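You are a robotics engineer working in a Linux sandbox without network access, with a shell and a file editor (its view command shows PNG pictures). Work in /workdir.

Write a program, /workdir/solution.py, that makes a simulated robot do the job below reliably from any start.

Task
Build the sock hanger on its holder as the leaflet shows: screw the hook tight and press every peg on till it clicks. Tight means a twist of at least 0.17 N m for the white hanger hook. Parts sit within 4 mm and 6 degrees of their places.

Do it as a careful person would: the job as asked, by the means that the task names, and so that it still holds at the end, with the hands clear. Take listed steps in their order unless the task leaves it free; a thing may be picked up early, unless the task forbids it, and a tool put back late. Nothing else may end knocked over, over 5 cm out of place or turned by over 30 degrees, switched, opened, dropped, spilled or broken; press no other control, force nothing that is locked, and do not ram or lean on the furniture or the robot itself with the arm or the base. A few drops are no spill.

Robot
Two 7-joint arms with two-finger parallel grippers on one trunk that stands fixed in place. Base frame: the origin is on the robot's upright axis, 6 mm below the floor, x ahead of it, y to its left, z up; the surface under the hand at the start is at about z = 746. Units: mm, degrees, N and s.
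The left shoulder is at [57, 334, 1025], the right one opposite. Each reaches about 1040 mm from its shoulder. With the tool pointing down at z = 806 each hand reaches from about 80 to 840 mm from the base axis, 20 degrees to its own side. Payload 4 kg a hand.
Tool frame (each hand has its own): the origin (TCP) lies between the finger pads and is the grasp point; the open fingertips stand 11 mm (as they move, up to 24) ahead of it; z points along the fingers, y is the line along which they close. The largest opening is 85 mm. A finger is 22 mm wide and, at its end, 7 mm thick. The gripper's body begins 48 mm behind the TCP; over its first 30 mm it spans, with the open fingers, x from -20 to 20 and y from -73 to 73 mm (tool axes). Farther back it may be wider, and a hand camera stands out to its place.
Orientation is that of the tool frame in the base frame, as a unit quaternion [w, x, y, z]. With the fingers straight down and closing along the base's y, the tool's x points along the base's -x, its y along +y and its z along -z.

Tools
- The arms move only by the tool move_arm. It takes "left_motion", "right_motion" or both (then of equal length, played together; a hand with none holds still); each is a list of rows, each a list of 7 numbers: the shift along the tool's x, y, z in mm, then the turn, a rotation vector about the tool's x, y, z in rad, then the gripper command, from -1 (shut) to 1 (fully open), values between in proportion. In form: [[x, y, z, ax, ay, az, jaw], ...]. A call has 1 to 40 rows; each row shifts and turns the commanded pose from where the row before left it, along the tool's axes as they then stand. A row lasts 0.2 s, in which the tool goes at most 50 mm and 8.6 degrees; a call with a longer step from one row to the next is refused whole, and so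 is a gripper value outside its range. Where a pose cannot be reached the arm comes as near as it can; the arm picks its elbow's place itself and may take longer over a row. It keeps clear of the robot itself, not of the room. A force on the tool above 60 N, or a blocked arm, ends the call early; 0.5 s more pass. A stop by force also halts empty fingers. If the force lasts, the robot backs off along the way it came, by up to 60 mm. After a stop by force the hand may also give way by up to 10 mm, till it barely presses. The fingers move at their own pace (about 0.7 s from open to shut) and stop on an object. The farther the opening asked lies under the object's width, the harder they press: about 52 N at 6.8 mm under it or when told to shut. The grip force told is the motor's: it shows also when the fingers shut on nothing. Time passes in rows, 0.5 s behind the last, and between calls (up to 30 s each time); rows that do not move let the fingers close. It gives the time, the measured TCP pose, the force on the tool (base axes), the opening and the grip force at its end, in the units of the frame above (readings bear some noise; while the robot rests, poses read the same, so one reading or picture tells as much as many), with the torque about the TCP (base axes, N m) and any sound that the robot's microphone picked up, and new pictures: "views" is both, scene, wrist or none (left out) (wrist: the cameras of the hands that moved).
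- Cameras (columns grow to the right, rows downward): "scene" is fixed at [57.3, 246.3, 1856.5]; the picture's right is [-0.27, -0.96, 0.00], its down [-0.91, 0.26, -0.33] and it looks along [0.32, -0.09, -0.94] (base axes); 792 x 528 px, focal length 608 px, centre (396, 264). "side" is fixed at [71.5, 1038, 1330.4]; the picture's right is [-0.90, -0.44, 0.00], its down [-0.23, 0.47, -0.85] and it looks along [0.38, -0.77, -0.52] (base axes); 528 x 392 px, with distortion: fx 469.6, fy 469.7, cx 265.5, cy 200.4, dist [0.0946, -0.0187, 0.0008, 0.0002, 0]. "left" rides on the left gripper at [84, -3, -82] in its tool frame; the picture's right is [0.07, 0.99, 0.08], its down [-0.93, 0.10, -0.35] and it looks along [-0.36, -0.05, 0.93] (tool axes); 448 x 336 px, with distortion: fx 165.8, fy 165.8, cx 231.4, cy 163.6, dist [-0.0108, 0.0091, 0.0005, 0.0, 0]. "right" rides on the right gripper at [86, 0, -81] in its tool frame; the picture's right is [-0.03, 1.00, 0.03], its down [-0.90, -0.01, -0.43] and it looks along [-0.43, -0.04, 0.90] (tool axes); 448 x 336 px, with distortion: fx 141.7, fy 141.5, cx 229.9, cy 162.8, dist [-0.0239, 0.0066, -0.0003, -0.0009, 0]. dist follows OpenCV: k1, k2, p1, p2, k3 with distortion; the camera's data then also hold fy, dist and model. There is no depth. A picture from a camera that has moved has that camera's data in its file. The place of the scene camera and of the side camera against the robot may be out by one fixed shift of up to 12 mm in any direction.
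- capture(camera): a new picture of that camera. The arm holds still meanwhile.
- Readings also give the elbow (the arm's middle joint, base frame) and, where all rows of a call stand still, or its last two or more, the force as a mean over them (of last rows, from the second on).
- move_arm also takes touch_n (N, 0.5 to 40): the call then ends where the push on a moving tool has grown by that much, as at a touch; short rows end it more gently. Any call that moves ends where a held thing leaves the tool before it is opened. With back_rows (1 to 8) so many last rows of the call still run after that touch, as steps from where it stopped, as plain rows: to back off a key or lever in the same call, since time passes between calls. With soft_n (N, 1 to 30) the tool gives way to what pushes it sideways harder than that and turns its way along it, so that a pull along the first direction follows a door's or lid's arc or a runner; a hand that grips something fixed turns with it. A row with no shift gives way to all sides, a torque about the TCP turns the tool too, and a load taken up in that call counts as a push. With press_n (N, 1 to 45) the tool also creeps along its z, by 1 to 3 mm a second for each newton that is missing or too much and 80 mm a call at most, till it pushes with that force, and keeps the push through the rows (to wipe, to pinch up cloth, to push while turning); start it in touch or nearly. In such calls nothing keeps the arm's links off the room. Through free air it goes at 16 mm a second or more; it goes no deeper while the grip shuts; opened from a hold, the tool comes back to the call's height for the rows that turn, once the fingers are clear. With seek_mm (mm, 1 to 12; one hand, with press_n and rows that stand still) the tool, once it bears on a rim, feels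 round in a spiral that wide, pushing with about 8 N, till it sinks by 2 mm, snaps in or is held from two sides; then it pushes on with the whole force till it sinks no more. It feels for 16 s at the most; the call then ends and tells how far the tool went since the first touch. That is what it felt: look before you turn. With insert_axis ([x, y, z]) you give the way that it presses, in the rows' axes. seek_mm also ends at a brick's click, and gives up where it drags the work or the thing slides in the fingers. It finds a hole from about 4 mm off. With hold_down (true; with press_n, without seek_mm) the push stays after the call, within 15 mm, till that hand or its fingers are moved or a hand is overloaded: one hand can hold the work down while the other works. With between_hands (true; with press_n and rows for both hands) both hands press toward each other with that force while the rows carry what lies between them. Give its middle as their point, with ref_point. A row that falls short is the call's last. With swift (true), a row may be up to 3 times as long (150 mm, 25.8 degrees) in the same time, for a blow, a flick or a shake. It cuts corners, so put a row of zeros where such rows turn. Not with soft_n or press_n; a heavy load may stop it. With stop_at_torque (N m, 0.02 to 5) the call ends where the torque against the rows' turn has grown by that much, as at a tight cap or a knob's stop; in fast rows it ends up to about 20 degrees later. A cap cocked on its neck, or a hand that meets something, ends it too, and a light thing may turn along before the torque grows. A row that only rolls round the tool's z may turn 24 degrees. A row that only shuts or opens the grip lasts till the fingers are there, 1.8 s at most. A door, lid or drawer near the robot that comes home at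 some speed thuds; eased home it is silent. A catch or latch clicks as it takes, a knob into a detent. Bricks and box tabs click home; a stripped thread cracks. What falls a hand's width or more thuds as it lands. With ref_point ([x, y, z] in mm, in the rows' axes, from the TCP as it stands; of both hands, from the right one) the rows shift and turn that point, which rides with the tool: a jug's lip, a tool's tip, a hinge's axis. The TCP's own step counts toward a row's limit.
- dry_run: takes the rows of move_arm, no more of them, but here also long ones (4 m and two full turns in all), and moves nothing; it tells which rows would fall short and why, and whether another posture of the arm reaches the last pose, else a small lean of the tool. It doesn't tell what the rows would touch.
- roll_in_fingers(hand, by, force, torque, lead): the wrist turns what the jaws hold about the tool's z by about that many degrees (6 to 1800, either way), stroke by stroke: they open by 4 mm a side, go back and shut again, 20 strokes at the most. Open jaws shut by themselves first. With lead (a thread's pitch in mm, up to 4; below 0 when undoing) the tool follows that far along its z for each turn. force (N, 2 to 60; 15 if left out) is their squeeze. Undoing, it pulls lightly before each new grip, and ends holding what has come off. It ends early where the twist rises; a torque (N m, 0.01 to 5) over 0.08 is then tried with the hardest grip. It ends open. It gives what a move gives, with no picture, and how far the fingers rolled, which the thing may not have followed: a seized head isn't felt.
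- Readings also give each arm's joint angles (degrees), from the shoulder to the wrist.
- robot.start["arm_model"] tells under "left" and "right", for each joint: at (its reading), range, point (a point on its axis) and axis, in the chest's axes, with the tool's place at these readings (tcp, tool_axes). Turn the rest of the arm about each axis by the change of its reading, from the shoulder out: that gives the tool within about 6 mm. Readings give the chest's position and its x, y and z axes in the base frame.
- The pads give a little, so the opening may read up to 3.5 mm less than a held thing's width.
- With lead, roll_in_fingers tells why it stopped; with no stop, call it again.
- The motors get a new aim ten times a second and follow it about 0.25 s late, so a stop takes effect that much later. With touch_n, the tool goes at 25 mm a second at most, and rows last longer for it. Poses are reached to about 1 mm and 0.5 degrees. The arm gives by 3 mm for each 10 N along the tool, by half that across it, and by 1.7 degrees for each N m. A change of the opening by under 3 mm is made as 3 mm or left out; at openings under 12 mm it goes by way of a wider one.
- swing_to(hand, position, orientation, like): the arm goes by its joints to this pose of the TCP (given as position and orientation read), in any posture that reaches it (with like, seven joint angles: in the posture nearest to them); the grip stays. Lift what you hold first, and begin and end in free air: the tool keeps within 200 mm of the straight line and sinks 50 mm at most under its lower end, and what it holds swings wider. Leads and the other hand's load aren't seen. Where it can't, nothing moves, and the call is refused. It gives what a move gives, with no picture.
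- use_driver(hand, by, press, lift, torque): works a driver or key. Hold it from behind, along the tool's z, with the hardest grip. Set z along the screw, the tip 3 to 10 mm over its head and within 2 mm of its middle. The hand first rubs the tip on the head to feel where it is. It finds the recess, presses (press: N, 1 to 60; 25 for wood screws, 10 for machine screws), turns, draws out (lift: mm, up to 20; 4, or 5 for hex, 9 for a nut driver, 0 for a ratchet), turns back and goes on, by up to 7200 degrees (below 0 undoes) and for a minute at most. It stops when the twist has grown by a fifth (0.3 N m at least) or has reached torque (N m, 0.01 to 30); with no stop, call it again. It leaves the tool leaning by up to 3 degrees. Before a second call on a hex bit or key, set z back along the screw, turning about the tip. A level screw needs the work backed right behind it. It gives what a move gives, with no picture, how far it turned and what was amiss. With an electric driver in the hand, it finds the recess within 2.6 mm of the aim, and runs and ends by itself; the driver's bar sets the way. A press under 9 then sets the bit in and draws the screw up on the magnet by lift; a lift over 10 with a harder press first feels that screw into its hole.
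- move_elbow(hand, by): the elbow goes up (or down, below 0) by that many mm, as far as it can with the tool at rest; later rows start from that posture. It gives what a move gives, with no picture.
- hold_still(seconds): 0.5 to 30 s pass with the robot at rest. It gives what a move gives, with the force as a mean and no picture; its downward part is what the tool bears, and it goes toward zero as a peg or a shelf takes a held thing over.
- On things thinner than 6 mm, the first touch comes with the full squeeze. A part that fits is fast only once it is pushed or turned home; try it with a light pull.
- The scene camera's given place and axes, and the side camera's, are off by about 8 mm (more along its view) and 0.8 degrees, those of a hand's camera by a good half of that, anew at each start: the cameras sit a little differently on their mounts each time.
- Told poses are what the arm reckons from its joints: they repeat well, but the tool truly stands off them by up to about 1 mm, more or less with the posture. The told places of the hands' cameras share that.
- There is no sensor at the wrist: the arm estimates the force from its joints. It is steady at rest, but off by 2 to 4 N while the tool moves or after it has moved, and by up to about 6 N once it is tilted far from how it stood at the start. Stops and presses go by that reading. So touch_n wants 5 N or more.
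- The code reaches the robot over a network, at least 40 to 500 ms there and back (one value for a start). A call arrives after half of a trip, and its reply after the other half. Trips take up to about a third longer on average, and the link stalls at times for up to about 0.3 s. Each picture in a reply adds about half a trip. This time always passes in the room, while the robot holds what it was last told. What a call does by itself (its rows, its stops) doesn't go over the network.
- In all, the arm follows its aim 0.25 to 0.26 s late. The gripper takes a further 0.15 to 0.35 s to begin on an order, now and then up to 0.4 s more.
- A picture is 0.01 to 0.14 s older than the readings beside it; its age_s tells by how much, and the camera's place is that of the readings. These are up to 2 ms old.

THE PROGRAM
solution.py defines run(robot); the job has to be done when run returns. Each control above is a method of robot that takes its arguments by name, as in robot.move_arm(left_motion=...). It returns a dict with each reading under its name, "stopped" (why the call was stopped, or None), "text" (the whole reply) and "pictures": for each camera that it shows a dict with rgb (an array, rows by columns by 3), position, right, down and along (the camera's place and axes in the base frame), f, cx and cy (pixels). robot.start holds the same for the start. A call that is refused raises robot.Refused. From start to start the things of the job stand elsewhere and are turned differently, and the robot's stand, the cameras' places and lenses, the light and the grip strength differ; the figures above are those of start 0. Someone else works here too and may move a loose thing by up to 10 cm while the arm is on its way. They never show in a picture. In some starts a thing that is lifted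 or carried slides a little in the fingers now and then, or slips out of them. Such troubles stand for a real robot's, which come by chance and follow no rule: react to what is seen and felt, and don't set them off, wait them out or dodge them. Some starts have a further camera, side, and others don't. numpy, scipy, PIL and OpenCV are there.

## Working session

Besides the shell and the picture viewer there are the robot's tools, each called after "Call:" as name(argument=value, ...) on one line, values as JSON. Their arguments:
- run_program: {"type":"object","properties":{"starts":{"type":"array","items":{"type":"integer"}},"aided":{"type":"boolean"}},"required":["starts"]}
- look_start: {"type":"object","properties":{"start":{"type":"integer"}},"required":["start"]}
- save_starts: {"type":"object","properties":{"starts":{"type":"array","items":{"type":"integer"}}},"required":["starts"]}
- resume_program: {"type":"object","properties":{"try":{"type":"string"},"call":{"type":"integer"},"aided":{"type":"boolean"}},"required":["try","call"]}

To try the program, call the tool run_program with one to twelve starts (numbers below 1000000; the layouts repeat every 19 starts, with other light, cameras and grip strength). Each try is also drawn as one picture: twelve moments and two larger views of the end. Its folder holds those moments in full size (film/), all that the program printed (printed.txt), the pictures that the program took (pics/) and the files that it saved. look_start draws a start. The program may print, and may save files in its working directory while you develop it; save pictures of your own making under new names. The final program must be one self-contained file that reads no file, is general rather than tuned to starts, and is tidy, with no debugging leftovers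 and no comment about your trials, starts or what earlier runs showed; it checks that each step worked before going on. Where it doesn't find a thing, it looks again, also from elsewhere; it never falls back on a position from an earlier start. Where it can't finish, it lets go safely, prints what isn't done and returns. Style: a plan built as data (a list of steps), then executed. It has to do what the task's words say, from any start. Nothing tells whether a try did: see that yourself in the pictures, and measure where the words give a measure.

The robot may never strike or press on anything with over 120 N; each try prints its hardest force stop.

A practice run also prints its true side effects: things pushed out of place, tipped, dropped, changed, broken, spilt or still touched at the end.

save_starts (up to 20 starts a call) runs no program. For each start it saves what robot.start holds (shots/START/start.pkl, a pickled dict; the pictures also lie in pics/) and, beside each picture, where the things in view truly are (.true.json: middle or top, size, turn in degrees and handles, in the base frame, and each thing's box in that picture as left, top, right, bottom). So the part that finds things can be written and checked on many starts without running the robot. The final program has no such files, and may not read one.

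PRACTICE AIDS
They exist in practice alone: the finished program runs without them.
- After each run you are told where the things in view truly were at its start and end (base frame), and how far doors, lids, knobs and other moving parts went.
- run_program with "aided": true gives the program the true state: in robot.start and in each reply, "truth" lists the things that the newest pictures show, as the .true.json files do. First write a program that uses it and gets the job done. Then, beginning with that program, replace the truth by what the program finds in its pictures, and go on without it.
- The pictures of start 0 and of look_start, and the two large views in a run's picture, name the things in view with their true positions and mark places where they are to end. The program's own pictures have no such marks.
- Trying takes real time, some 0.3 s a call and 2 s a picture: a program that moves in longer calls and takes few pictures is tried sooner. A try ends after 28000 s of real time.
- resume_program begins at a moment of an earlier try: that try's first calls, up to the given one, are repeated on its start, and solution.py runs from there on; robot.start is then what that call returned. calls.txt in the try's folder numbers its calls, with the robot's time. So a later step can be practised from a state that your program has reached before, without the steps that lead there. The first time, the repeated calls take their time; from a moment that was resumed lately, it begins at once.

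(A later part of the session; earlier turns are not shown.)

```bash
cd /workdir && cat src/85_work.py
```

```text
# ---------------------------------------------------------------- taking, fitting, pressing and screwing

ABOVE = {"arm": 30.0, "hook": 15.0, "peg": 14.0}
ENTERED = {"arm": 2.0, "hook": 4.0, "peg": 5.0}
SLIDING = [1.5, 1.5, 0.2, 0.3, 2, 0.5]
STEADYING, NOT_TIPPING, PRESSING = 10.0, 16.0, 48.0
TWIST, PITCH = 0.27, 3.0


class Fitter:
    """The hands' work on one part at a time. `latest` is the carry last begun, and `way_back` undoes it."""

    def __init__(self, planner):
        self.planner, self.mover, self.rig, self.bench = planner, planner.mover, planner.mover.rig, planner.bench
        self.latest = self.way_back = None

    def hover(self, carry):
        """Go to just above a grasp; gives the picture from there."""
        self.latest, tool = carry, carry.thing.pose @ carry.grasp.pose
        self.rig.grip(carry.hand, carry.grasp.opening)
        self.mover.approach(carry.hand, shift(z=HOVER) @ tool, tool)
        return self.rig.capture(carry.hand)

    def confirm(self, thing, shot):
        """Measure a loose thing in a close picture."""
        bench, before, count = self.bench, thing.pose, len(self.bench.things)
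        views = bench.views([shot], thing)
        sureness = rating(thing, views, LYING, [6, 4, 2.5, 1.5])
        swapped = Thing(thing.name, thing.shape, thing.colour, upright(thing.middle, 180) @ shift(*-thing.middle) @ thing.pose)
        if thing.name == "arm" and (other := rating(swapped, views, LYING, [6, 4, 2.5, 1.5])) > sureness:
            thing.pose, sureness = swapped.pose, other
        changed = max(apart(before, thing.pose)) > 6
        if sureness < (0.8 if changed else 0.45):
            bench.forget(thing)
        bench.forget_moved(shot, thing)
        if changed or len(bench.things) < count:
            raise Trouble(f"the {thing.name} or a thing near it is not where it was seen")

    def seize(self, carry):
        """Go down to a grasp and shut the fingers; gives the tool's pose."""
        rig, hand, tool = self.rig, carry.hand, carry.thing.pose @ carry.grasp.pose
        self.mover.line(hand, shift(z=HOVER - 12) @ tool, tool, step=5, rest=1, touch_n=9)
        rig.grip(hand, SHUT)
        if abs(rig.gap(hand) - carry.grasp.width) > 2.5:
            raise Trouble(f"the fingers shut to {rig.gap(hand):.1f} mm, which is not the {carry.thing.name}'s width")
        return tool

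    def pick(self, carry):
        """Take a part from where it lies, or out of the other hand."""
        rig, mover, (thing, _, hand, grasp), giver = self.rig, self.mover, carry, OTHER[carry.hand]
        self.confirm(thing, self.hover(carry))
        tool, self.way_back = self.seize(carry), carry._replace(seat=self.bench.spot(thing.pose))
        mover.loads[hand] = thing, inverse(rig.pose(hand)) @ thing.pose
        if mover.loads.pop(giver, None):
            self.way_back = self.planner.clearing(thing, hand, grasp, self.bench.spots(thing))[1]
            rig.grip(giver, rig.gap(giver) + 2 * PLAY)
            mover.line(giver, rig.aim[giver] @ shift(z=-HOVER), step=12)
        mover.line(hand, shift(z=25) @ tool, step=7)
        mover.line(hand, shift(z=LIFT[thing.name]) @ tool, step=30)

    def draw_out(self, carry):
        """Reach into a tight place and bring a part out; if something is in the way, come out empty."""
        rig, (thing, _, hand, grasp), (way_in, way_out) = self.rig, carry, carry.grasp.ways

        def follow(way):
            rig.move(hand, way, step=8, rest=2, touch_n=11)
            return np.argmin([apart(rig.pose(hand), pose)[0] for pose in way])

        rig.grip(hand, grasp.opening)
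        self.mover.approach(hand, way_in[0], way_in[-1], way_out[-1])
        rest = way_in[follow(way_in)::-1]
        if apart(rig.pose(hand), way_in[-1])[0] < 4:
            rig.grip(hand, SHUT)
            rest = way_out[follow(way_out):]
            if len(rest) == 1 and rig.gap(hand) > 2:
                self.mover.loads[hand] = thing, inverse(grasp.pose)
                self.way_back = self.planner.clearing(thing, hand, grasp, self.bench.spots(thing))[1]
                return
            rig.grip(hand, grasp.opening)
        rig.move(hand, rest, step=8)
        self.bench.forget(thing)
        raise Trouble(f"the {thing.name} did not come out")

    def load_pose(self, hand):
        return self.rig.pose(hand) @ self.mover.loads[hand][1]

    def tool_for(self, hand, pose):
        """The tool's pose that puts its load at a pose."""
        return pose @ inverse(self.mover.loads[hand][1])

    def sight_load(self, hand):
        """See how the part sits in the fingers; if it seems to have slid, the other hand looks too. Gives the picture."""
        rig, bench, (thing, held) = self.rig, self.bench, self.mover.loads[hand]
        if rig.gap(hand) < 2:
            raise Trouble(f"the {thing.name} has left the fingers")
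        shot = rig.capture(hand)
        thing.pose, pads = shot.tool @ held, shot.tool @ shift(z=17)
        pose, share = refine(thing, bench.views([shot], thing), SLIDING, [8, 5, 3, 2, 1.5], pads)
        if (share < 0.4 or max(apart(pose, thing.pose)) > 1.8) and (sides := self.side_views(OTHER[hand], thing, pads[:3, 1])):
            thing.pose, _ = refine(thing, bench.views(sides, thing), [4, 0.5, 4, 0.5, 5, 0.5], [9, 6, 4, 2.5], pads)
            pose, share = refine(thing, bench.views(sides + [shot], thing), [1.5, 1, 1.5, 0.5, 2, 0.5], [3, 2, 1.5], pads)
            self.mover.park(OTHER[hand])
        else:
            pose = between(thing.pose, pose, 0.6)
        if share > 0.3:
            self.mover.loads[hand] = thing, inverse(shot.tool) @ pose
        return shot

    def side_views(self, hand, thing, axis, count=2):
        """Pictures of a thing from the side, as nearly along an axis as the hand gets."""
        home, shots = unit((self.rig.arms[hand].shoulder - thing.middle) * [1, 1, 0]), []
        self.rig.grip(hand, OPEN)
        for way in sorted(circle(1, 0, 24 // count), key=lambda way: -abs(way @ axis) - way @ home)[:6]:
            if len(shots) < count:
                shots += self.mover.look(hand, thing.middle, 240, wrap(heading(way) - heading(home)), 55 * way)
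        return shots

    def sight(self, thing, shots):
        """Where the hub or a fitted arm lies as these pictures have it, or None if they don't show it."""
        bench = self.bench

        def features(shot, pose):
            if thing is bench.hub:
                return [hub_edges(shot, pose, bench.kit)]
            return [(*outline(shot, placed(pose, thing.shape.solids)), thing.colour)]

        pose, spreads, reaches = thing.pose, [1, 1, 1], [5, 3, 2, 1.5]
        if thing.name == "arm":
            pose, spreads, reaches = bench.swivel(0, 0, bench.skew(thing)) @ thing.seat.pose, [1, 1, 2], [9] + reaches
        values, share = adjust(features, lambda values: bench.swivel(*values) @ pose, spreads, bench.views(shots, thing), reaches)
        if share < 0.45:
            return None
        if thing.name == "arm":
            bench.displace(thing, bench.swivel(*values) @ pose @ inverse(thing.pose))
        return bench.swivel(*values) @ pose

    def sight_seat(self, seat, shot):
        pose = self.sight(seat.parent, [shot])
        return seat.pose if pose is None else pose @ seat.offset

    def bring(self, carry):
        """Take the part to just over its seat; a peg's body has to pass beside the arm."""
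        mover, hand, name, seat = self.mover, carry.hand, carry.thing.name, carry.seat.pose
        mover.approach(hand, *strokes(name, self.tool_for(hand, seat)))
        if name == "peg":
            if abs(carry.grasp.pose[1, 1]) < 0.5:
                self.sight_load(hand)
            mover.line(hand, *(self.tool_for(hand, seat @ shift(0, -5, rise)) for rise in (90, 24)), step=12)
        mover.line(hand, self.tool_for(hand, shift(z=ABOVE[name]) @ seat), step=10, rest=2)

    def lower(self, carry, seat):
        """Let the part down into its seat, feeling for it if need be; tells whether it has gone in."""
        rig, hand, name = self.rig, carry.hand, carry.thing.name
        idle = rig.force(hand)[2]

        def rise():
            return (self.load_pose(hand) - seat)[2, 3]

        rig.move(hand, [self.tool_for(hand, shift(z=z) @ seat) for z in (max(rise(), ABOVE[name]) - 2, -5)], step=2, touch_n=6)
        if rise() > ENTERED[name] and not rig.clicked():
            rig.stay(hand, 5, press_n=10, seek_mm=4, insert_axis=(-rig.aim[hand][2, :3]).tolist())
        entered = rig.clicked() or -3.5 < rise() < ENTERED[name]
        for _ in range(4):
            if (excess := rig.force(hand)[2] - idle) > 3.5:
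                rig.shift(hand, excess / 3 * Z)
        return entered

    def press(self, hand, most):
        """Push down bit by bit, yielding sideways, till it clicks or takes `most` newtons; gives the shift that ends the push."""
        rig = self.rig
        start, idle, sent = rig.pose(hand), rig.force(hand), np.zeros(3)
        for _ in range(30):
            force, moved = rig.force(hand) - idle, (rig.pose(hand) - start)[:3, 3]
            if rig.clicked() or force[2] + 4 > most or moved[2] < -3:
                break
            step = np.r_[force[:2] / 3 - moved[:2] / 2, -2]
            sent += step
            if rig.shift(hand, step):
                return np.zeros(3)
        return moved - sent

    def straighten(self, hand, seat):
        """With a peg on its pin: set it straight, and by it the arm over its post."""
        arm, held = seat.parent, self.load_pose(hand)
        meant = arm.seat.pose @ seat.offset
        pose = meant @ shift(*apply(inverse(meant), held[:3, 3]) * [1, 0, 1])
        if max(apart(pose, held)) > 1.5:
            self.rig.move(hand, [self.tool_for(hand, pose)], step=1.5, angle=1.5, touch_n=10)
            self.bench.displace(arm, arm.seat.pose @ inverse(arm.pose))

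    def poke(self, pegs):
        """Set a free hand's shut fingers on the cap of one of these fitted pegs; gives that hand."""
        carry = self.planner.hold(pegs, POKES)
        self.check(carry.thing, self.hover(carry))
        hand, tool = carry.hand, carry.thing.pose @ carry.grasp.pose
        self.mover.line(hand, shift(z=12) @ tool, step=10, rest=1)
        self.mover.leaning.add(hand)
        self.rig.move(hand, [shift(z=-7) @ tool], step=2, touch_n=6)
        if abs((self.rig.pose(hand) - tool)[2, 3] - 0.5) > 5:
            raise Trouble("the fingers did not meet the peg's cap at its height")
        return hand

    def press_on(self, hand, seat):
        """Press a peg till it clicks. Where that would tip the hanger, the other hand holds its far side down."""
        rig, tips = self.rig, self.bench.overhangs(seat)
        rig.shift(hand, self.press(hand, NOT_TIPPING if tips else PRESSING))
        if tips and not rig.clicked():
            helper = self.poke([peg for peg in self.bench.named("peg")
                                if peg.seat and peg.seat.clicked and peg.pose[:3, 0] @ seat.pose[:3, 0] < 0])
            release = self.press(helper, STEADYING)
            rig.shift(hand, self.press(hand, PRESSING))
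            rig.shift(helper, release)
            self.let_go(helper)

    def place(self, carry):
        """Put the part that the hand holds into its seat."""
        rig, (thing, seat, hand, _) = self.rig, carry
        self.bring(carry)
        over = rig.aim[hand]
        rig.sounds.clear()
        for _ in range(3):
            if self.lower(carry, self.sight_seat(seat, self.sight_load(hand))):
                break
            self.mover.line(hand, shift(z=(over - rig.aim[hand])[2, 3]) @ rig.aim[hand], over, step=4, rest=2)
        else:
            raise Trouble(f"the {thing.name} does not go in")
        thing.pose, self.way_back = self.load_pose(hand), None
        if thing.name == "peg" and not rig.clicked():
            self.straighten(hand, seat)
            self.press_on(hand, seat)
        thing.seat, seat.clicked = seat, rig.clicked()
        self.let_go(hand)
        self.check(thing, rig.capture(hand))

    def lay_down(self, carry):
        """Put the part that the hand holds down on a spot, to be looked for there."""
        rig, (thing, spot, hand, _) = self.rig, carry
        self.mover.approach(hand, *strokes(thing.name, self.tool_for(hand, spot.pose)))
        rig.sounds.clear()
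        self.lower(carry, spot.pose)
        thing.pose, self.way_back = self.load_pose(hand), None
        self.let_go(hand)
        self.bench.forget(thing)

    def hold_out(self, carry):
        """Hold a part upright in the air, and see with the other hand how it sits in the fingers."""
        bench, (thing, spot, hand, _) = self.bench, carry
        tool = self.tool_for(hand, spot.pose)
        self.mover.approach(hand, tool, tool @ shift(z=-HOVER))
        thing.pose = self.load_pose(hand)
        views = bench.views(self.side_views(OTHER[hand], thing, Z, 3), thing)
        poses = [thing.pose] + poses_along(thing.shape, apply(thing.pose, thing.shape.bulk))
        tried = [Thing(thing.name, thing.shape, thing.colour, pose) for pose in poses]
        ratings = [rating(other, views, ANYHOW, [8, 6, 4, 3, 2, 1.5]) for other in tried]
        if max(ratings) < 0.5:
            raise Trouble(f"the {thing.name} is not seen in the fingers")
        thing.pose = tried[np.argmax(ratings)].pose
        self.mover.loads[hand] = thing, inverse(self.rig.pose(hand)) @ thing.pose

    def carry_out(self, carry):
        (self.draw_out if carry.grasp.ways else self.pick)(carry)
        if carry.seat.parent is not self.bench.stand:
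            self.place(carry)
        elif carry.seat.pose[2, 3] > self.bench.hub.pose[2, 3] + AMPLE:
            self.hold_out(carry)
        else:
            self.lay_down(carry)

    def let_go(self, hand):
        rig = self.rig
        self.mover.loads.pop(hand, None)
        self.mover.leaning.discard(hand)
        if rig.opening[hand] == SHUT and rig.gap(hand) > 2:
            rig.grip(hand, min(rig.gap(hand) + PLAY, OPEN))
        rig.move(hand, [shift(z=rise) @ rig.aim[hand] for rise in (4, 12, HOVER)], step=15, rest=2)

    def check(self, thing, shot):
        """See that a part sits in its seat; a click is proof enough."""
        seat = thing.seat
        if thing.name == "peg":
            self.sight(seat.parent, [shot])
        if not seat.clicked:
            if rating(thing, self.bench.views([shot], thing), [1, 1, 1, 1, 1, 2], [5, 3, 2, 1.5]) < 0.45:
                self.bench.forget(thing)
                raise Trouble(f"the {thing.name} is not seen in its seat")
            if not thing.sits_in(seat):
                self.bench.forget(thing)
                raise Trouble("the {} seems {:.1f} mm and {:.0f} degrees off its seat".format(thing.name, *apart(thing.pose, seat.pose)))
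        if thing.name != "hook":
            thing.pose = seat.pose

    def press_home(self, peg):
        """Press a peg that sits loose on its pin with shut fingers."""
        self.rig.sounds.clear()
        hand = self.poke([peg])
        self.press_on(hand, peg.seat)
        peg.seat.clicked = self.rig.clicked()
        self.let_go(hand)
        if not peg.seat.clicked:
            raise Trouble("the peg does not click")

    def square(self, arm):
        """Take hold of a fitted arm, turn the hanger back by it, and set it over its post."""
        bench, carry = self.bench, self.planner.hold([arm], grasps(self.bench.kit, "arm"))
        self.sight(arm, [self.hover(carry)])
        tool, common = self.seize(carry), np.median([bench.skew(other) for other in bench.named("arm")])
        beyond, back = (bench.swivel(0, 0, -bench.skew(arm) - extra) for extra in (common, 0))
        lifted = [shift(z=1.5) @ pose for pose in (tool, beyond @ tool, back @ tool)]
        self.rig.move(carry.hand, lifted + [back @ tool], step=1.5, rest=1, touch_n=12)
        bench.displace(arm, back)
        self.let_go(carry.hand)

    def screw(self, hook):
        """Turn the hook home stroke by stroke, slowly toward the end, so that the hub does not turn along."""
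        rig, mover, size = self.rig, self.mover, self.bench.kit.scale
        top = shift(z=(Kit.RING_HEIGHT + Kit.RING_RADIUS) * size + 11) @ FINGERS_DOWN
        hub = self.bench.hub.pose[:3, 3]

        def height():
            return max(hook.pose[2, 3] - hub[2], 0)

        def tool(angle, rise=0.0):
            return upright(hub + (height() + rise) * Z, angle) @ top

        def ease(hand):
            """The cost of a hand's work, and the tool's yaw at which its wrist is not rolled."""
            level = heading(hub - rig.arms[hand].shoulder)
            return mover.best(hand, [tool(level, 35), tool(level)])[1] + 0.4 * (hand in mover.parked), level, hand

        _, level, hand = min(map(ease, HANDS))
        rig.grip(hand, 30)
        firm, limit = 0, TWIST + 0.05
        for _ in range(10):
            yaw = level + 35 + wrap(heading(hook.pose[:3, 0]) - level - 35, 180)
            mover.approach(hand, tool(yaw, 35), tool(yaw))
            mover.line(hand, tool(yaw), step=5, rest=1, touch_n=9)
            for _ in range(20):
                turned, twist = self.twist(hand, yaw - level + 90, limit, height() > 4.5 * size)
                yaw, hook.pose = yaw - turned, hook.pose @ upright(-turned / 360 * PITCH * Z, -turned)
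                firm = (firm if turned < 12 else 0) + (twist > TWIST)
                limit = min(limit + 0.04 * (turned < 12 and twist <= TWIST), 2 * TWIST)
                if firm == 2 or yaw < level - 85:
                    break
            mover.line(hand, tool(yaw, 35))
            if firm == 2:
                break
        if firm < 2 or height() > 3.5:
            raise Trouble("the hook does not come down tight")
        hook.pose[2, 3] = hub[2]

    def twist(self, hand, angle, limit, briskly):
        """Grip the hook, turn it and let go; tells how far it went and the twist that was let off at the end."""
        rig = self.rig
        rig.grip(hand, SHUT)
        if abs(rig.gap(hand) - 2 * Kit.WIRE * self.bench.kit.scale) > 2.5:
            raise Trouble("the fingers did not find the hook")
        start, angle = rig.pose(hand), angle if briskly else min(angle, 36)
        path = [rig.aim[hand] @ upright(part / 360 * PITCH * Z, part) for part in (angle / 3, 2 * angle / 3, angle)]
        rig.move(hand, path, angle=6 if briskly else 1, stop_at_torque=float(max(limit, 0.4 * briskly)))
        rig.stay(hand, 3)
        turned, twist = (heading((inverse(start) @ rig.pose(hand))[:3, 0]) + 20) % 360 - 20, rig.twist(hand)
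        rig.grip(hand, 30)
        rig.stay(hand, 3)
        return turned, twist - rig.twist(hand)
```

```bash
cd /workdir && cat src/90_job.py src/65_bench.py
```

```text
# ---------------------------------------------------------------- the job

class Job:
    """The steps of the work. Each may be called again after trouble."""

    def __init__(self, robot):
        self.rig = Rig(robot)
        self.shots = [self.rig.shot(camera, picture) for camera, picture in robot.start["pictures"].items()]
        self.bench = self.mover = self.planner = self.fitter = self.colours = None
        self.holders, self.attempt = [], 0

    def find_holder(self):
        rig = self.rig
        if self.attempt:
            for hand in HANDS:
                aside = upright([330 + 60 * self.attempt, 330 * SIDE[hand], NOMINAL_TABLE + 420], 0) @ FINGERS_DOWN
                rig.swing(hand, aside, rig.arms[hand].best([aside])[0])
            self.shots = [rig.capture(shot.name) for shot in self.shots]
        self.bench = Bench(shift(*spot_holder(self.shots)), 1.0, self.shots)
        unknown = Shape([box(-280, 300, -600, 600, 0, 5)], grain=20)
        self.bench.things.append(Thing("all that may stand about", unknown, "white", self.bench.hub.pose))
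        self.mover, self.shots = Mover(rig, self.bench), []

    def survey(self, hand):
        """Look at the leaflet, at the holder from all sides, which also trues the camera, and at the hand's side of the table."""
        rig, bench, look = self.rig, self.bench, self.mover.look
        hub, side, way = bench.hub.pose[:3, 3], SIDE[hand], -np.copysign(1, rig.joints(hand)[6])
        home = heading(rig.arms[hand].shoulder - hub) + 12 * self.attempt
        shots = look(hand, apply(bench.face, [-40 * side, 140, 0]), 290, 150 * way, -35 * bench.leaflet.pose[:3, 0])
        round_hub = [shot for roll, bearing, lean in [(135, 70, 22), (45, 25, 22), (-45, -25, 22), (-135, -70, 22), (-70, 0, 0)]
                     for shot in look(hand, hub, 220, roll * way, lean * turn((home + bearing) * Z)[:3, 0])]
        pose, scale, fix, share = measure_holder(round_hub, hub)
        if share < 0.75:
            raise Trouble("the holder's outline does not fit the pictures")
        rig.fix[hand], bench.hub.pose = fix, pose
        self.holders.append((pose, scale))
        for shot in shots + round_hub:
            shot.pose = shot.told @ fix
        self.shots += shots + round_hub + self.look_over(hand)

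    def look_over(self, hand):
        places = [(-60, 230), (150, 230), (150, 430), (-60, 430)]
        return [shot for x, y in places for shot in
                self.mover.look(hand, self.bench.hub.pose[:3, 3] + [x, SIDE[hand] * y, -80], 330, 50 * wrap(self.attempt, 3))]

    def read_leaflet(self):
        if self.attempt:
            self.shots += self.mover.look(HANDS[self.attempt % 2], apply(self.bench.face, [0, 100, 0]), 230, 90,
                                          -35 * self.bench.leaflet.pose[:3, 0])
        poses, scales = zip(*self.holders)
        self.bench = Bench(between(poses[0], poses[-1], 0.5), np.mean(scales), self.shots)
        self.colours = peg_colours(self.shots, self.bench.face)
        self.bench.take_stock(self.shots)
        self.bench.leads += self.bench.traces(self.shots)
        self.mover.bench = self.bench
        self.planner = Planner(self.mover)
        self.fitter = Fitter(self.planner)

    def inspect(self, place):
        """Search close pictures of a place from all sides."""
        shots = []
        for hand in sorted(HANDS, key=lambda hand: -SIDE[hand] * place[1]):
            if len(shots) < 3:
                self.rig.grip(hand, OPEN)
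                home = heading(self.rig.arms[hand].shoulder - place)
                for bearing in np.r_[-115, -40, 40, 115] + 15 * wrap(self.attempt, 3):
                    shots += self.mover.look(hand, place, 240, bearing, 38 * turn((home + bearing) * Z)[:3, 0])
        if shots:
            self.bench.search_round(place, shots)

    def follow_leads(self):
        leads, self.bench.leads, done = self.bench.leads, [], []
        for lead in leads:
            if self.bench.missing() and all(np.linalg.norm(lead - other) > 90 for other in done):
                self.inspect(lead)
                done.append(lead)

    def find_parts(self):
        """Look for what is missing: where it was lost, then all over the table, then wherever its colour shows."""
        bench, shots = self.bench, []
        self.follow_leads()
        for hand in sorted(HANDS, key=self.mover.parked.__contains__):
            if bench.missing():
                self.rig.grip(hand, OPEN)
                shots += self.look_over(hand)
                if shots:
                    bench.take_stock(shots)
        if shots:
            bench.leads += bench.traces(shots)
            self.follow_leads()
        if bench.missing():
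            raise Trouble("not found: " + ", ".join(f"{count} {name}" for name, _, count in bench.missing()))

    def fit(self, name, colour, count):
        """Carry parts of a kind to their seats till `count` of them are there."""
        for _ in range(8):
            self.find_parts()
            things = self.bench.named(name, colour)
            loose = [thing for thing in things if not thing.seat]
            if len(things) - len(loose) >= count:
                return
            self.fitter.carry_out(self.planner.choose(loose, self.bench.free_seats(colour)))
        raise Trouble(f"the {name} does not get to its seat")

    def screw_hook(self):
        if self.attempt:
            for hook in self.bench.named("hook"):
                self.bench.forget(hook)
        self.fit("hook", "plastic", 1)
        self.fitter.screw(*self.bench.named("hook"))

    def square_hanger(self):
        """Screwing and pressing turn the hanger a little on its holder: set the arms back over the posts."""
        bench, arms = self.bench, self.bench.named("arm")
        for _ in range(4):
            hand = min(HANDS, key=self.mover.parked.__contains__) if self.attempt < 2 else HANDS[self.attempt % 2]
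            self.rig.grip(hand, OPEN)
            shots = [shot for roll in (60, -60) for shot in self.mover.look(hand, bench.hub.pose[:3, 3], 270, roll + 15 * self.attempt)]
            if not shots or sum(self.fitter.sight(arm, shots) is None for arm in arms) > 2:
                raise Trouble("the arms are not seen in their places")
            worst = max(arms, key=lambda arm: abs(bench.skew(arm)))
            if abs(bench.skew(worst)) < 1.8 + 0.8 * self.attempt:
                return
            self.fitter.square(worst)

    def fit_peg(self, pin, count):
        bench, colour = self.bench, self.colours[pin]
        bench.seats.setdefault(colour, [Seat(arm, bench.kit.peg_seat(pin)) for arm in bench.named("arm")])
        self.fit("peg", colour, count)
        for peg in bench.named("peg", colour):
            if peg.seat and not peg.seat.clicked:
                self.fitter.press_home(peg)

    def withdraw(self):
        for hand in HANDS if self.mover else ():
            self.mover.park(hand)

    def recover(self):
        """After trouble: put back what is still held, and bring the hands clear, the one that presses harder first."""
        rig, mover, fitter = self.rig, self.mover, self.fitter
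        if not fitter:
            return
        if fitter.latest:
            self.planner.blame(fitter.latest)
        if back := fitter.way_back:
            back.thing.pose = fitter.load_pose(back.hand)
            rig.move(back.hand, [shift(z=LIFT[back.thing.name]) @ rig.aim[back.hand]], step=12)
            if rig.gap(back.hand) > 2:
                fitter.lay_down(back)
            else:
                fitter.way_back = None
                self.bench.forget(back.thing)
        for hand in sorted(set(HANDS) - mover.parked, key=lambda hand: -rig.force(hand)[2]):
            fitter.let_go(hand)

    def set_down(self):
        """Lower what could not be put back onto whatever is below it."""
        for hand in list(self.mover.loads) if self.mover else ():
            self.rig.move(hand, [shift(z=-400) @ self.rig.aim[hand]], step=5, touch_n=6)
            self.fitter.let_go(hand)


Step = namedtuple("Step", "what do arguments", defaults=[()])
ATTEMPTS = 5

PLAN = [
    Step("find the holder", Job.find_holder),
    *(Step(f"look round with the {hand} hand", Job.survey, (hand,)) for hand in HANDS),
    Step("read the leaflet", Job.read_leaflet),
    Step("find all parts", Job.find_parts),
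    *(Step(f"fit arm {count}", Job.fit, ("arm", "teal", count)) for count in range(1, 7)),
    Step("set the hook on the hub", Job.fit, ("hook", "plastic", 1)),
    Step("screw the hook tight", Job.screw_hook),
    Step("square the hanger for the inner pegs", Job.square_hanger),
    *(Step(f"press on inner peg {count}", Job.fit_peg, (0, count)) for count in range(1, 7)),
    Step("square the hanger for the outer pegs", Job.square_hanger),
    *(Step(f"press on outer peg {count}", Job.fit_peg, (1, count)) for count in range(1, 7)),
    Step("leave the hanger square on its holder", Job.square_hanger),
    Step("take the hands away", Job.withdraw),
]
GIVING_UP = [Job.recover, Job.set_down, Job.withdraw]


def run(robot):
    job = Job(robot)
    for number, step in enumerate(PLAN):
        for job.attempt in range(ATTEMPTS):
            try:
                if job.attempt:
                    job.recover()
                step.do(job, *step.arguments)
                break
            except (Trouble, robot.Refused) as trouble:
                print(f"Could not {step.what} yet: {trouble}")
        else:
            for action in GIVING_UP:
                with suppress(Trouble, robot.Refused):
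                    action(job)
            print("Not done: " + "; ".join(step.what for step in PLAN[number:]))
            return
    print("The hanger is built.")
# ---------------------------------------------------------------- what stands on the table

STOCK = [("rack", "warm", 2), ("arm", "teal", 6), ("peg", "yellow", 6), ("peg", "pink", 6), ("hook", "plastic", 1)]
LYING, STANDING, ANYHOW = [4, 4, 0.5, 2, 0.5, 5], [1.5, 1.5, 0.5, 1, 1, 2], [5, 5, 5, 12, 6, 6]
SURE = {"rack": 0.62, "arm": 0.62, "peg": 0.5, "hook": 0.7}


class Bench:
    """The things known to be on the table, and ways to find the others. `leads` are places where things were lost."""

    def __init__(self, holder, scale, shots):
        self.kit = Kit(scale)
        self.table = holder[2, 3] + scale * Kit.TABLE
        self.stand, self.hub = Thing("holder", self.kit.stand, "wood", holder), Thing("hub", self.kit.hub, "white", holder)
        self.leaflet, self.face = find_leaflet(shots, holder[:3, 3], self.table)
        self.things, self.leads, self.used = [self.stand, self.hub, self.leaflet], [], []
        self.seats = {"teal": [Seat(self.hub, self.kit.arm_seat(slot)) for slot in range(6)],
                      "plastic": [Seat(self.hub, upright(8.5 * scale * Z, yaw)) for yaw in range(0, 360, 20)]}

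    def named(self, name, colour=None):
        return [thing for thing in self.things if thing.name == name and colour in (None, thing.colour)]

    def missing(self):
        counts = [(name, colour, count - len(self.named(name, colour))) for name, colour, count in STOCK]
        return [entry for entry in counts if entry[2] > 0]

    def free_seats(self, colour):
        return [seat for seat in self.seats.get(colour, ()) if all(thing.seat is not seat for thing in self.things)]

    def forget(self, thing):
        if thing in self.things:
            self.things.remove(thing)
            self.leads.append(np.minimum(thing.middle, [np.inf, np.inf, self.table + 90]))

    def views(self, shots, *without):
        """Each picture with a screen of the robot and the known things."""
        solids = [solid for thing in self.things if thing not in without for solid in thing.solids]
        for shot in shots:
            shot.woods = [thing.solids for thing in self.named("rack") + [self.stand]]
        return [(shot, heights(shot, shot.robot + solids)) for shot in shots]

    def vacant(self, places):
        """Those places that lie in the work area and off the leaflet."""
        inside = (np.abs(places[:, :2] - self.hub.pose[:2, 3] - [40, 0]) < [400, 660]).all(1) & (places[:, 0] > 170)
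        footprint = cKDTree(apply(self.leaflet.pose, self.leaflet.shape.skin)[:, :2])
        return places[inside & (footprint.query(places[:, :2])[0] > 20)]

    def spot(self, pose):
        """A pose off the hanger, as a seat."""
        return Seat(self.stand, inverse(self.stand.pose) @ pose)

    def spots(self, thing):
        """Ways to lay a thing down as it is in roomy places, which lie between places where things lay, and so on the table."""
        used = np.array(self.used)[:, :2]
        places = thinned((used[:, None] + used).reshape(-1, 2) / 2, 30)
        taken = cKDTree(np.vstack([apply(other.pose, other.shape.skin)[:, :2] for other in self.things if other is not thing]))
        beyond = np.linalg.norm(places - self.hub.pose[:2, 3], axis=1) - 160
        worth = np.minimum(np.minimum(taken.query(places)[0], beyond), 170) - np.linalg.norm(np.abs(places) - [500, 250], axis=1) / 5
        rest = shift(*-thing.middle[:2], 2 - np.vstack(thing.solids)[:, 2].min()) @ thing.pose
        return [self.spot(upright([*place, self.table], yaw) @ rest)
                for place in scattered(places[np.argsort(-worth)[:18]], 3) for yaw in range(0, 360, 45)]

    def overhangs(self, place):
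        """Whether a peg or its seat is on the hanger, beyond the posts."""
        *off, rise = (place.pose - self.hub.pose)[:3, 3]
        return rise > 0 and np.hypot(*off) > Kit.POST_RADIUS * self.kit.scale

    def swivel(self, x, y, angle):
        """A small shift, and a turn about the hub."""
        return self.hub.pose @ upright((x, y, 0), angle) @ inverse(self.hub.pose)

    def skew(self, arm):
        """By what angle about the hub a fitted arm is off its post."""
        now, meant = (apply(inverse(self.hub.pose) @ pose, 101 * self.kit.scale * X) for pose in (arm.pose, arm.seat.pose))
        return wrap(heading(now) - heading(meant))

    def displace(self, arm, change):
        """Note that a fitted arm has moved, with its pegs."""
        for thing in [arm] + [peg for peg in self.named("peg") if peg.seat and peg.seat.parent is arm]:
            thing.pose = change @ thing.pose

    def _admit(self, tried, ratings, count):
        """Add up to `count` of the supposed things, the surest first."""
        for best in np.argsort(ratings)[::-1]:
            thing = tried[best]
            rivals = [other for other in self.things if other.name == thing.name or thing.name in ("hook", "rack") and not thing.seat]
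            if count and ratings[best] > SURE[thing.name] and not any(map(thing.overlaps, rivals)):
                self.things.append(thing)
                self.used.append(thing.middle)
                count -= 1

    def search(self, name, colour, shots, count):
        """Add things of a kind that lie on the table in their usual way."""
        shape, views = getattr(self.kit, name), self.views(shots)
        rests = [np.eye(4)] + [rest for rest in shape.rests if name == "hook" and rest[2, 0] < -0.97]
        tried = [Thing(name, shape, colour, pose) for rest in rests if count for pose in
                 itertools.islice(guesses(shape, colour, shift(z=self.table) @ rest, views, self.vacant), 4 + 4 * count)]
        self._admit(tried, [rating(thing, views, LYING, [5, 3, 2, 1.5]) for thing in tried], count)

    def search_rack(self, rack, shots):
        """Add the pegs that stand in a rack's holes."""
        places = [[rack.pose @ way for way in ways] for ways in self.kit.rack_places()]
        for ways in places:
            tried = [Thing(name, self.kit.peg, colour, pose) for name, colour, _ in self.missing() if name == "peg" for pose in ways]
            if tried and not any(map(tried[0].overlaps, self.named("peg"))):
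                others = [solid for other in places if other is not ways for solid in placed(other[0], self.kit.peg.solids[2:])]
                views = [(shot, np.maximum(screen, heights(shot, others))) for shot, screen in self.views(shots)]
                self._admit(tried, [rating(peg, views, STANDING, [2.5, 1.5, 1.5]) for peg in tried], 1)

    def take_stock(self, shots):
        """Look for what is missing where and as such things are laid out."""
        self.search("rack", "warm", shots, 2 - len(self.named("rack")))
        for rack in self.named("rack"):
            self.search_rack(rack, shots)
        for name, colour, count in self.missing():
            if name in ("arm", "hook"):
                self.search(name, colour, shots, count)

    def search_round(self, place, shots):
        """Look in close pictures of a place for missing parts, however they lie, and in the free seats."""
        def near(points):
            return self.vacant(points[np.linalg.norm((points - place)[:, :2], axis=1) < 190])

        for rack in self.named("rack"):
            self.search_rack(rack, shots)
        for name, colour, _ in self.missing():
            shape, views = getattr(self.kit, name), self.views(shots)
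            if name in ("arm", "peg"):
                poses = poses_along(shape, next(blobs(colour, self.table + np.arange(3, 140, 4), 3, views, near), None))
            else:
                poses = [pose for rest in (shape.rests if name == "hook" else [np.eye(4)]) for pose in
                         itertools.islice(guesses(shape, colour, shift(z=self.table) @ rest, views, near), 3)]
            tried = [Thing(name, shape, colour, pose) for pose in poses]
            ratings = [rating(thing, views, ANYHOW, [8, 6, 4, 3, 2, 1.5]) for thing in tried]
            for seat in self.free_seats(colour):
                tried.append(Thing(name, shape, colour, seat.pose))
                ratings.append(rating(tried[-1], views, ANYHOW, [8, 6, 4, 3, 2, 1.5]))
            for thing in tried:
                thing.seat = next((seat for seat in self.free_seats(colour) if thing.sits_in(seat)), None)
            self._admit(tried, ratings, 1)

    def traces(self, shots):
        """Places where the colour of a missing part shows."""
        views, levels = self.views(shots), self.table + np.r_[5, 15, 28, 60, 100, 120]
        return [blob.mean(0) for name, colour, _ in self.missing() if name != "rack"
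                for blob in itertools.islice(blobs(colour, levels, 6, views, self.vacant), 2)]

    def forget_moved(self, shot, *held):
        """Forget the loose things whose place on the table is in plain sight and empty."""
        for thing in [thing for thing in self.things[3:] if not thing.seat and thing.name != "peg" and thing not in held]:
            if np.linalg.norm(shot.local(thing.middle)) < 330 and shot.shows(shot.project(thing.middle), 20):
                strength, visible = seen(shot, thing.colour, apply(thing.pose, thing.shape.core), self.views([shot], thing)[0][1])
                if visible.mean() > 0.6 and strength.sum() < 0.12 * visible.sum():
                    for lost in [thing] + [peg for peg in self.named("peg") if not peg.seat and peg.overlaps(thing)]:
                        self.forget(lost)
```

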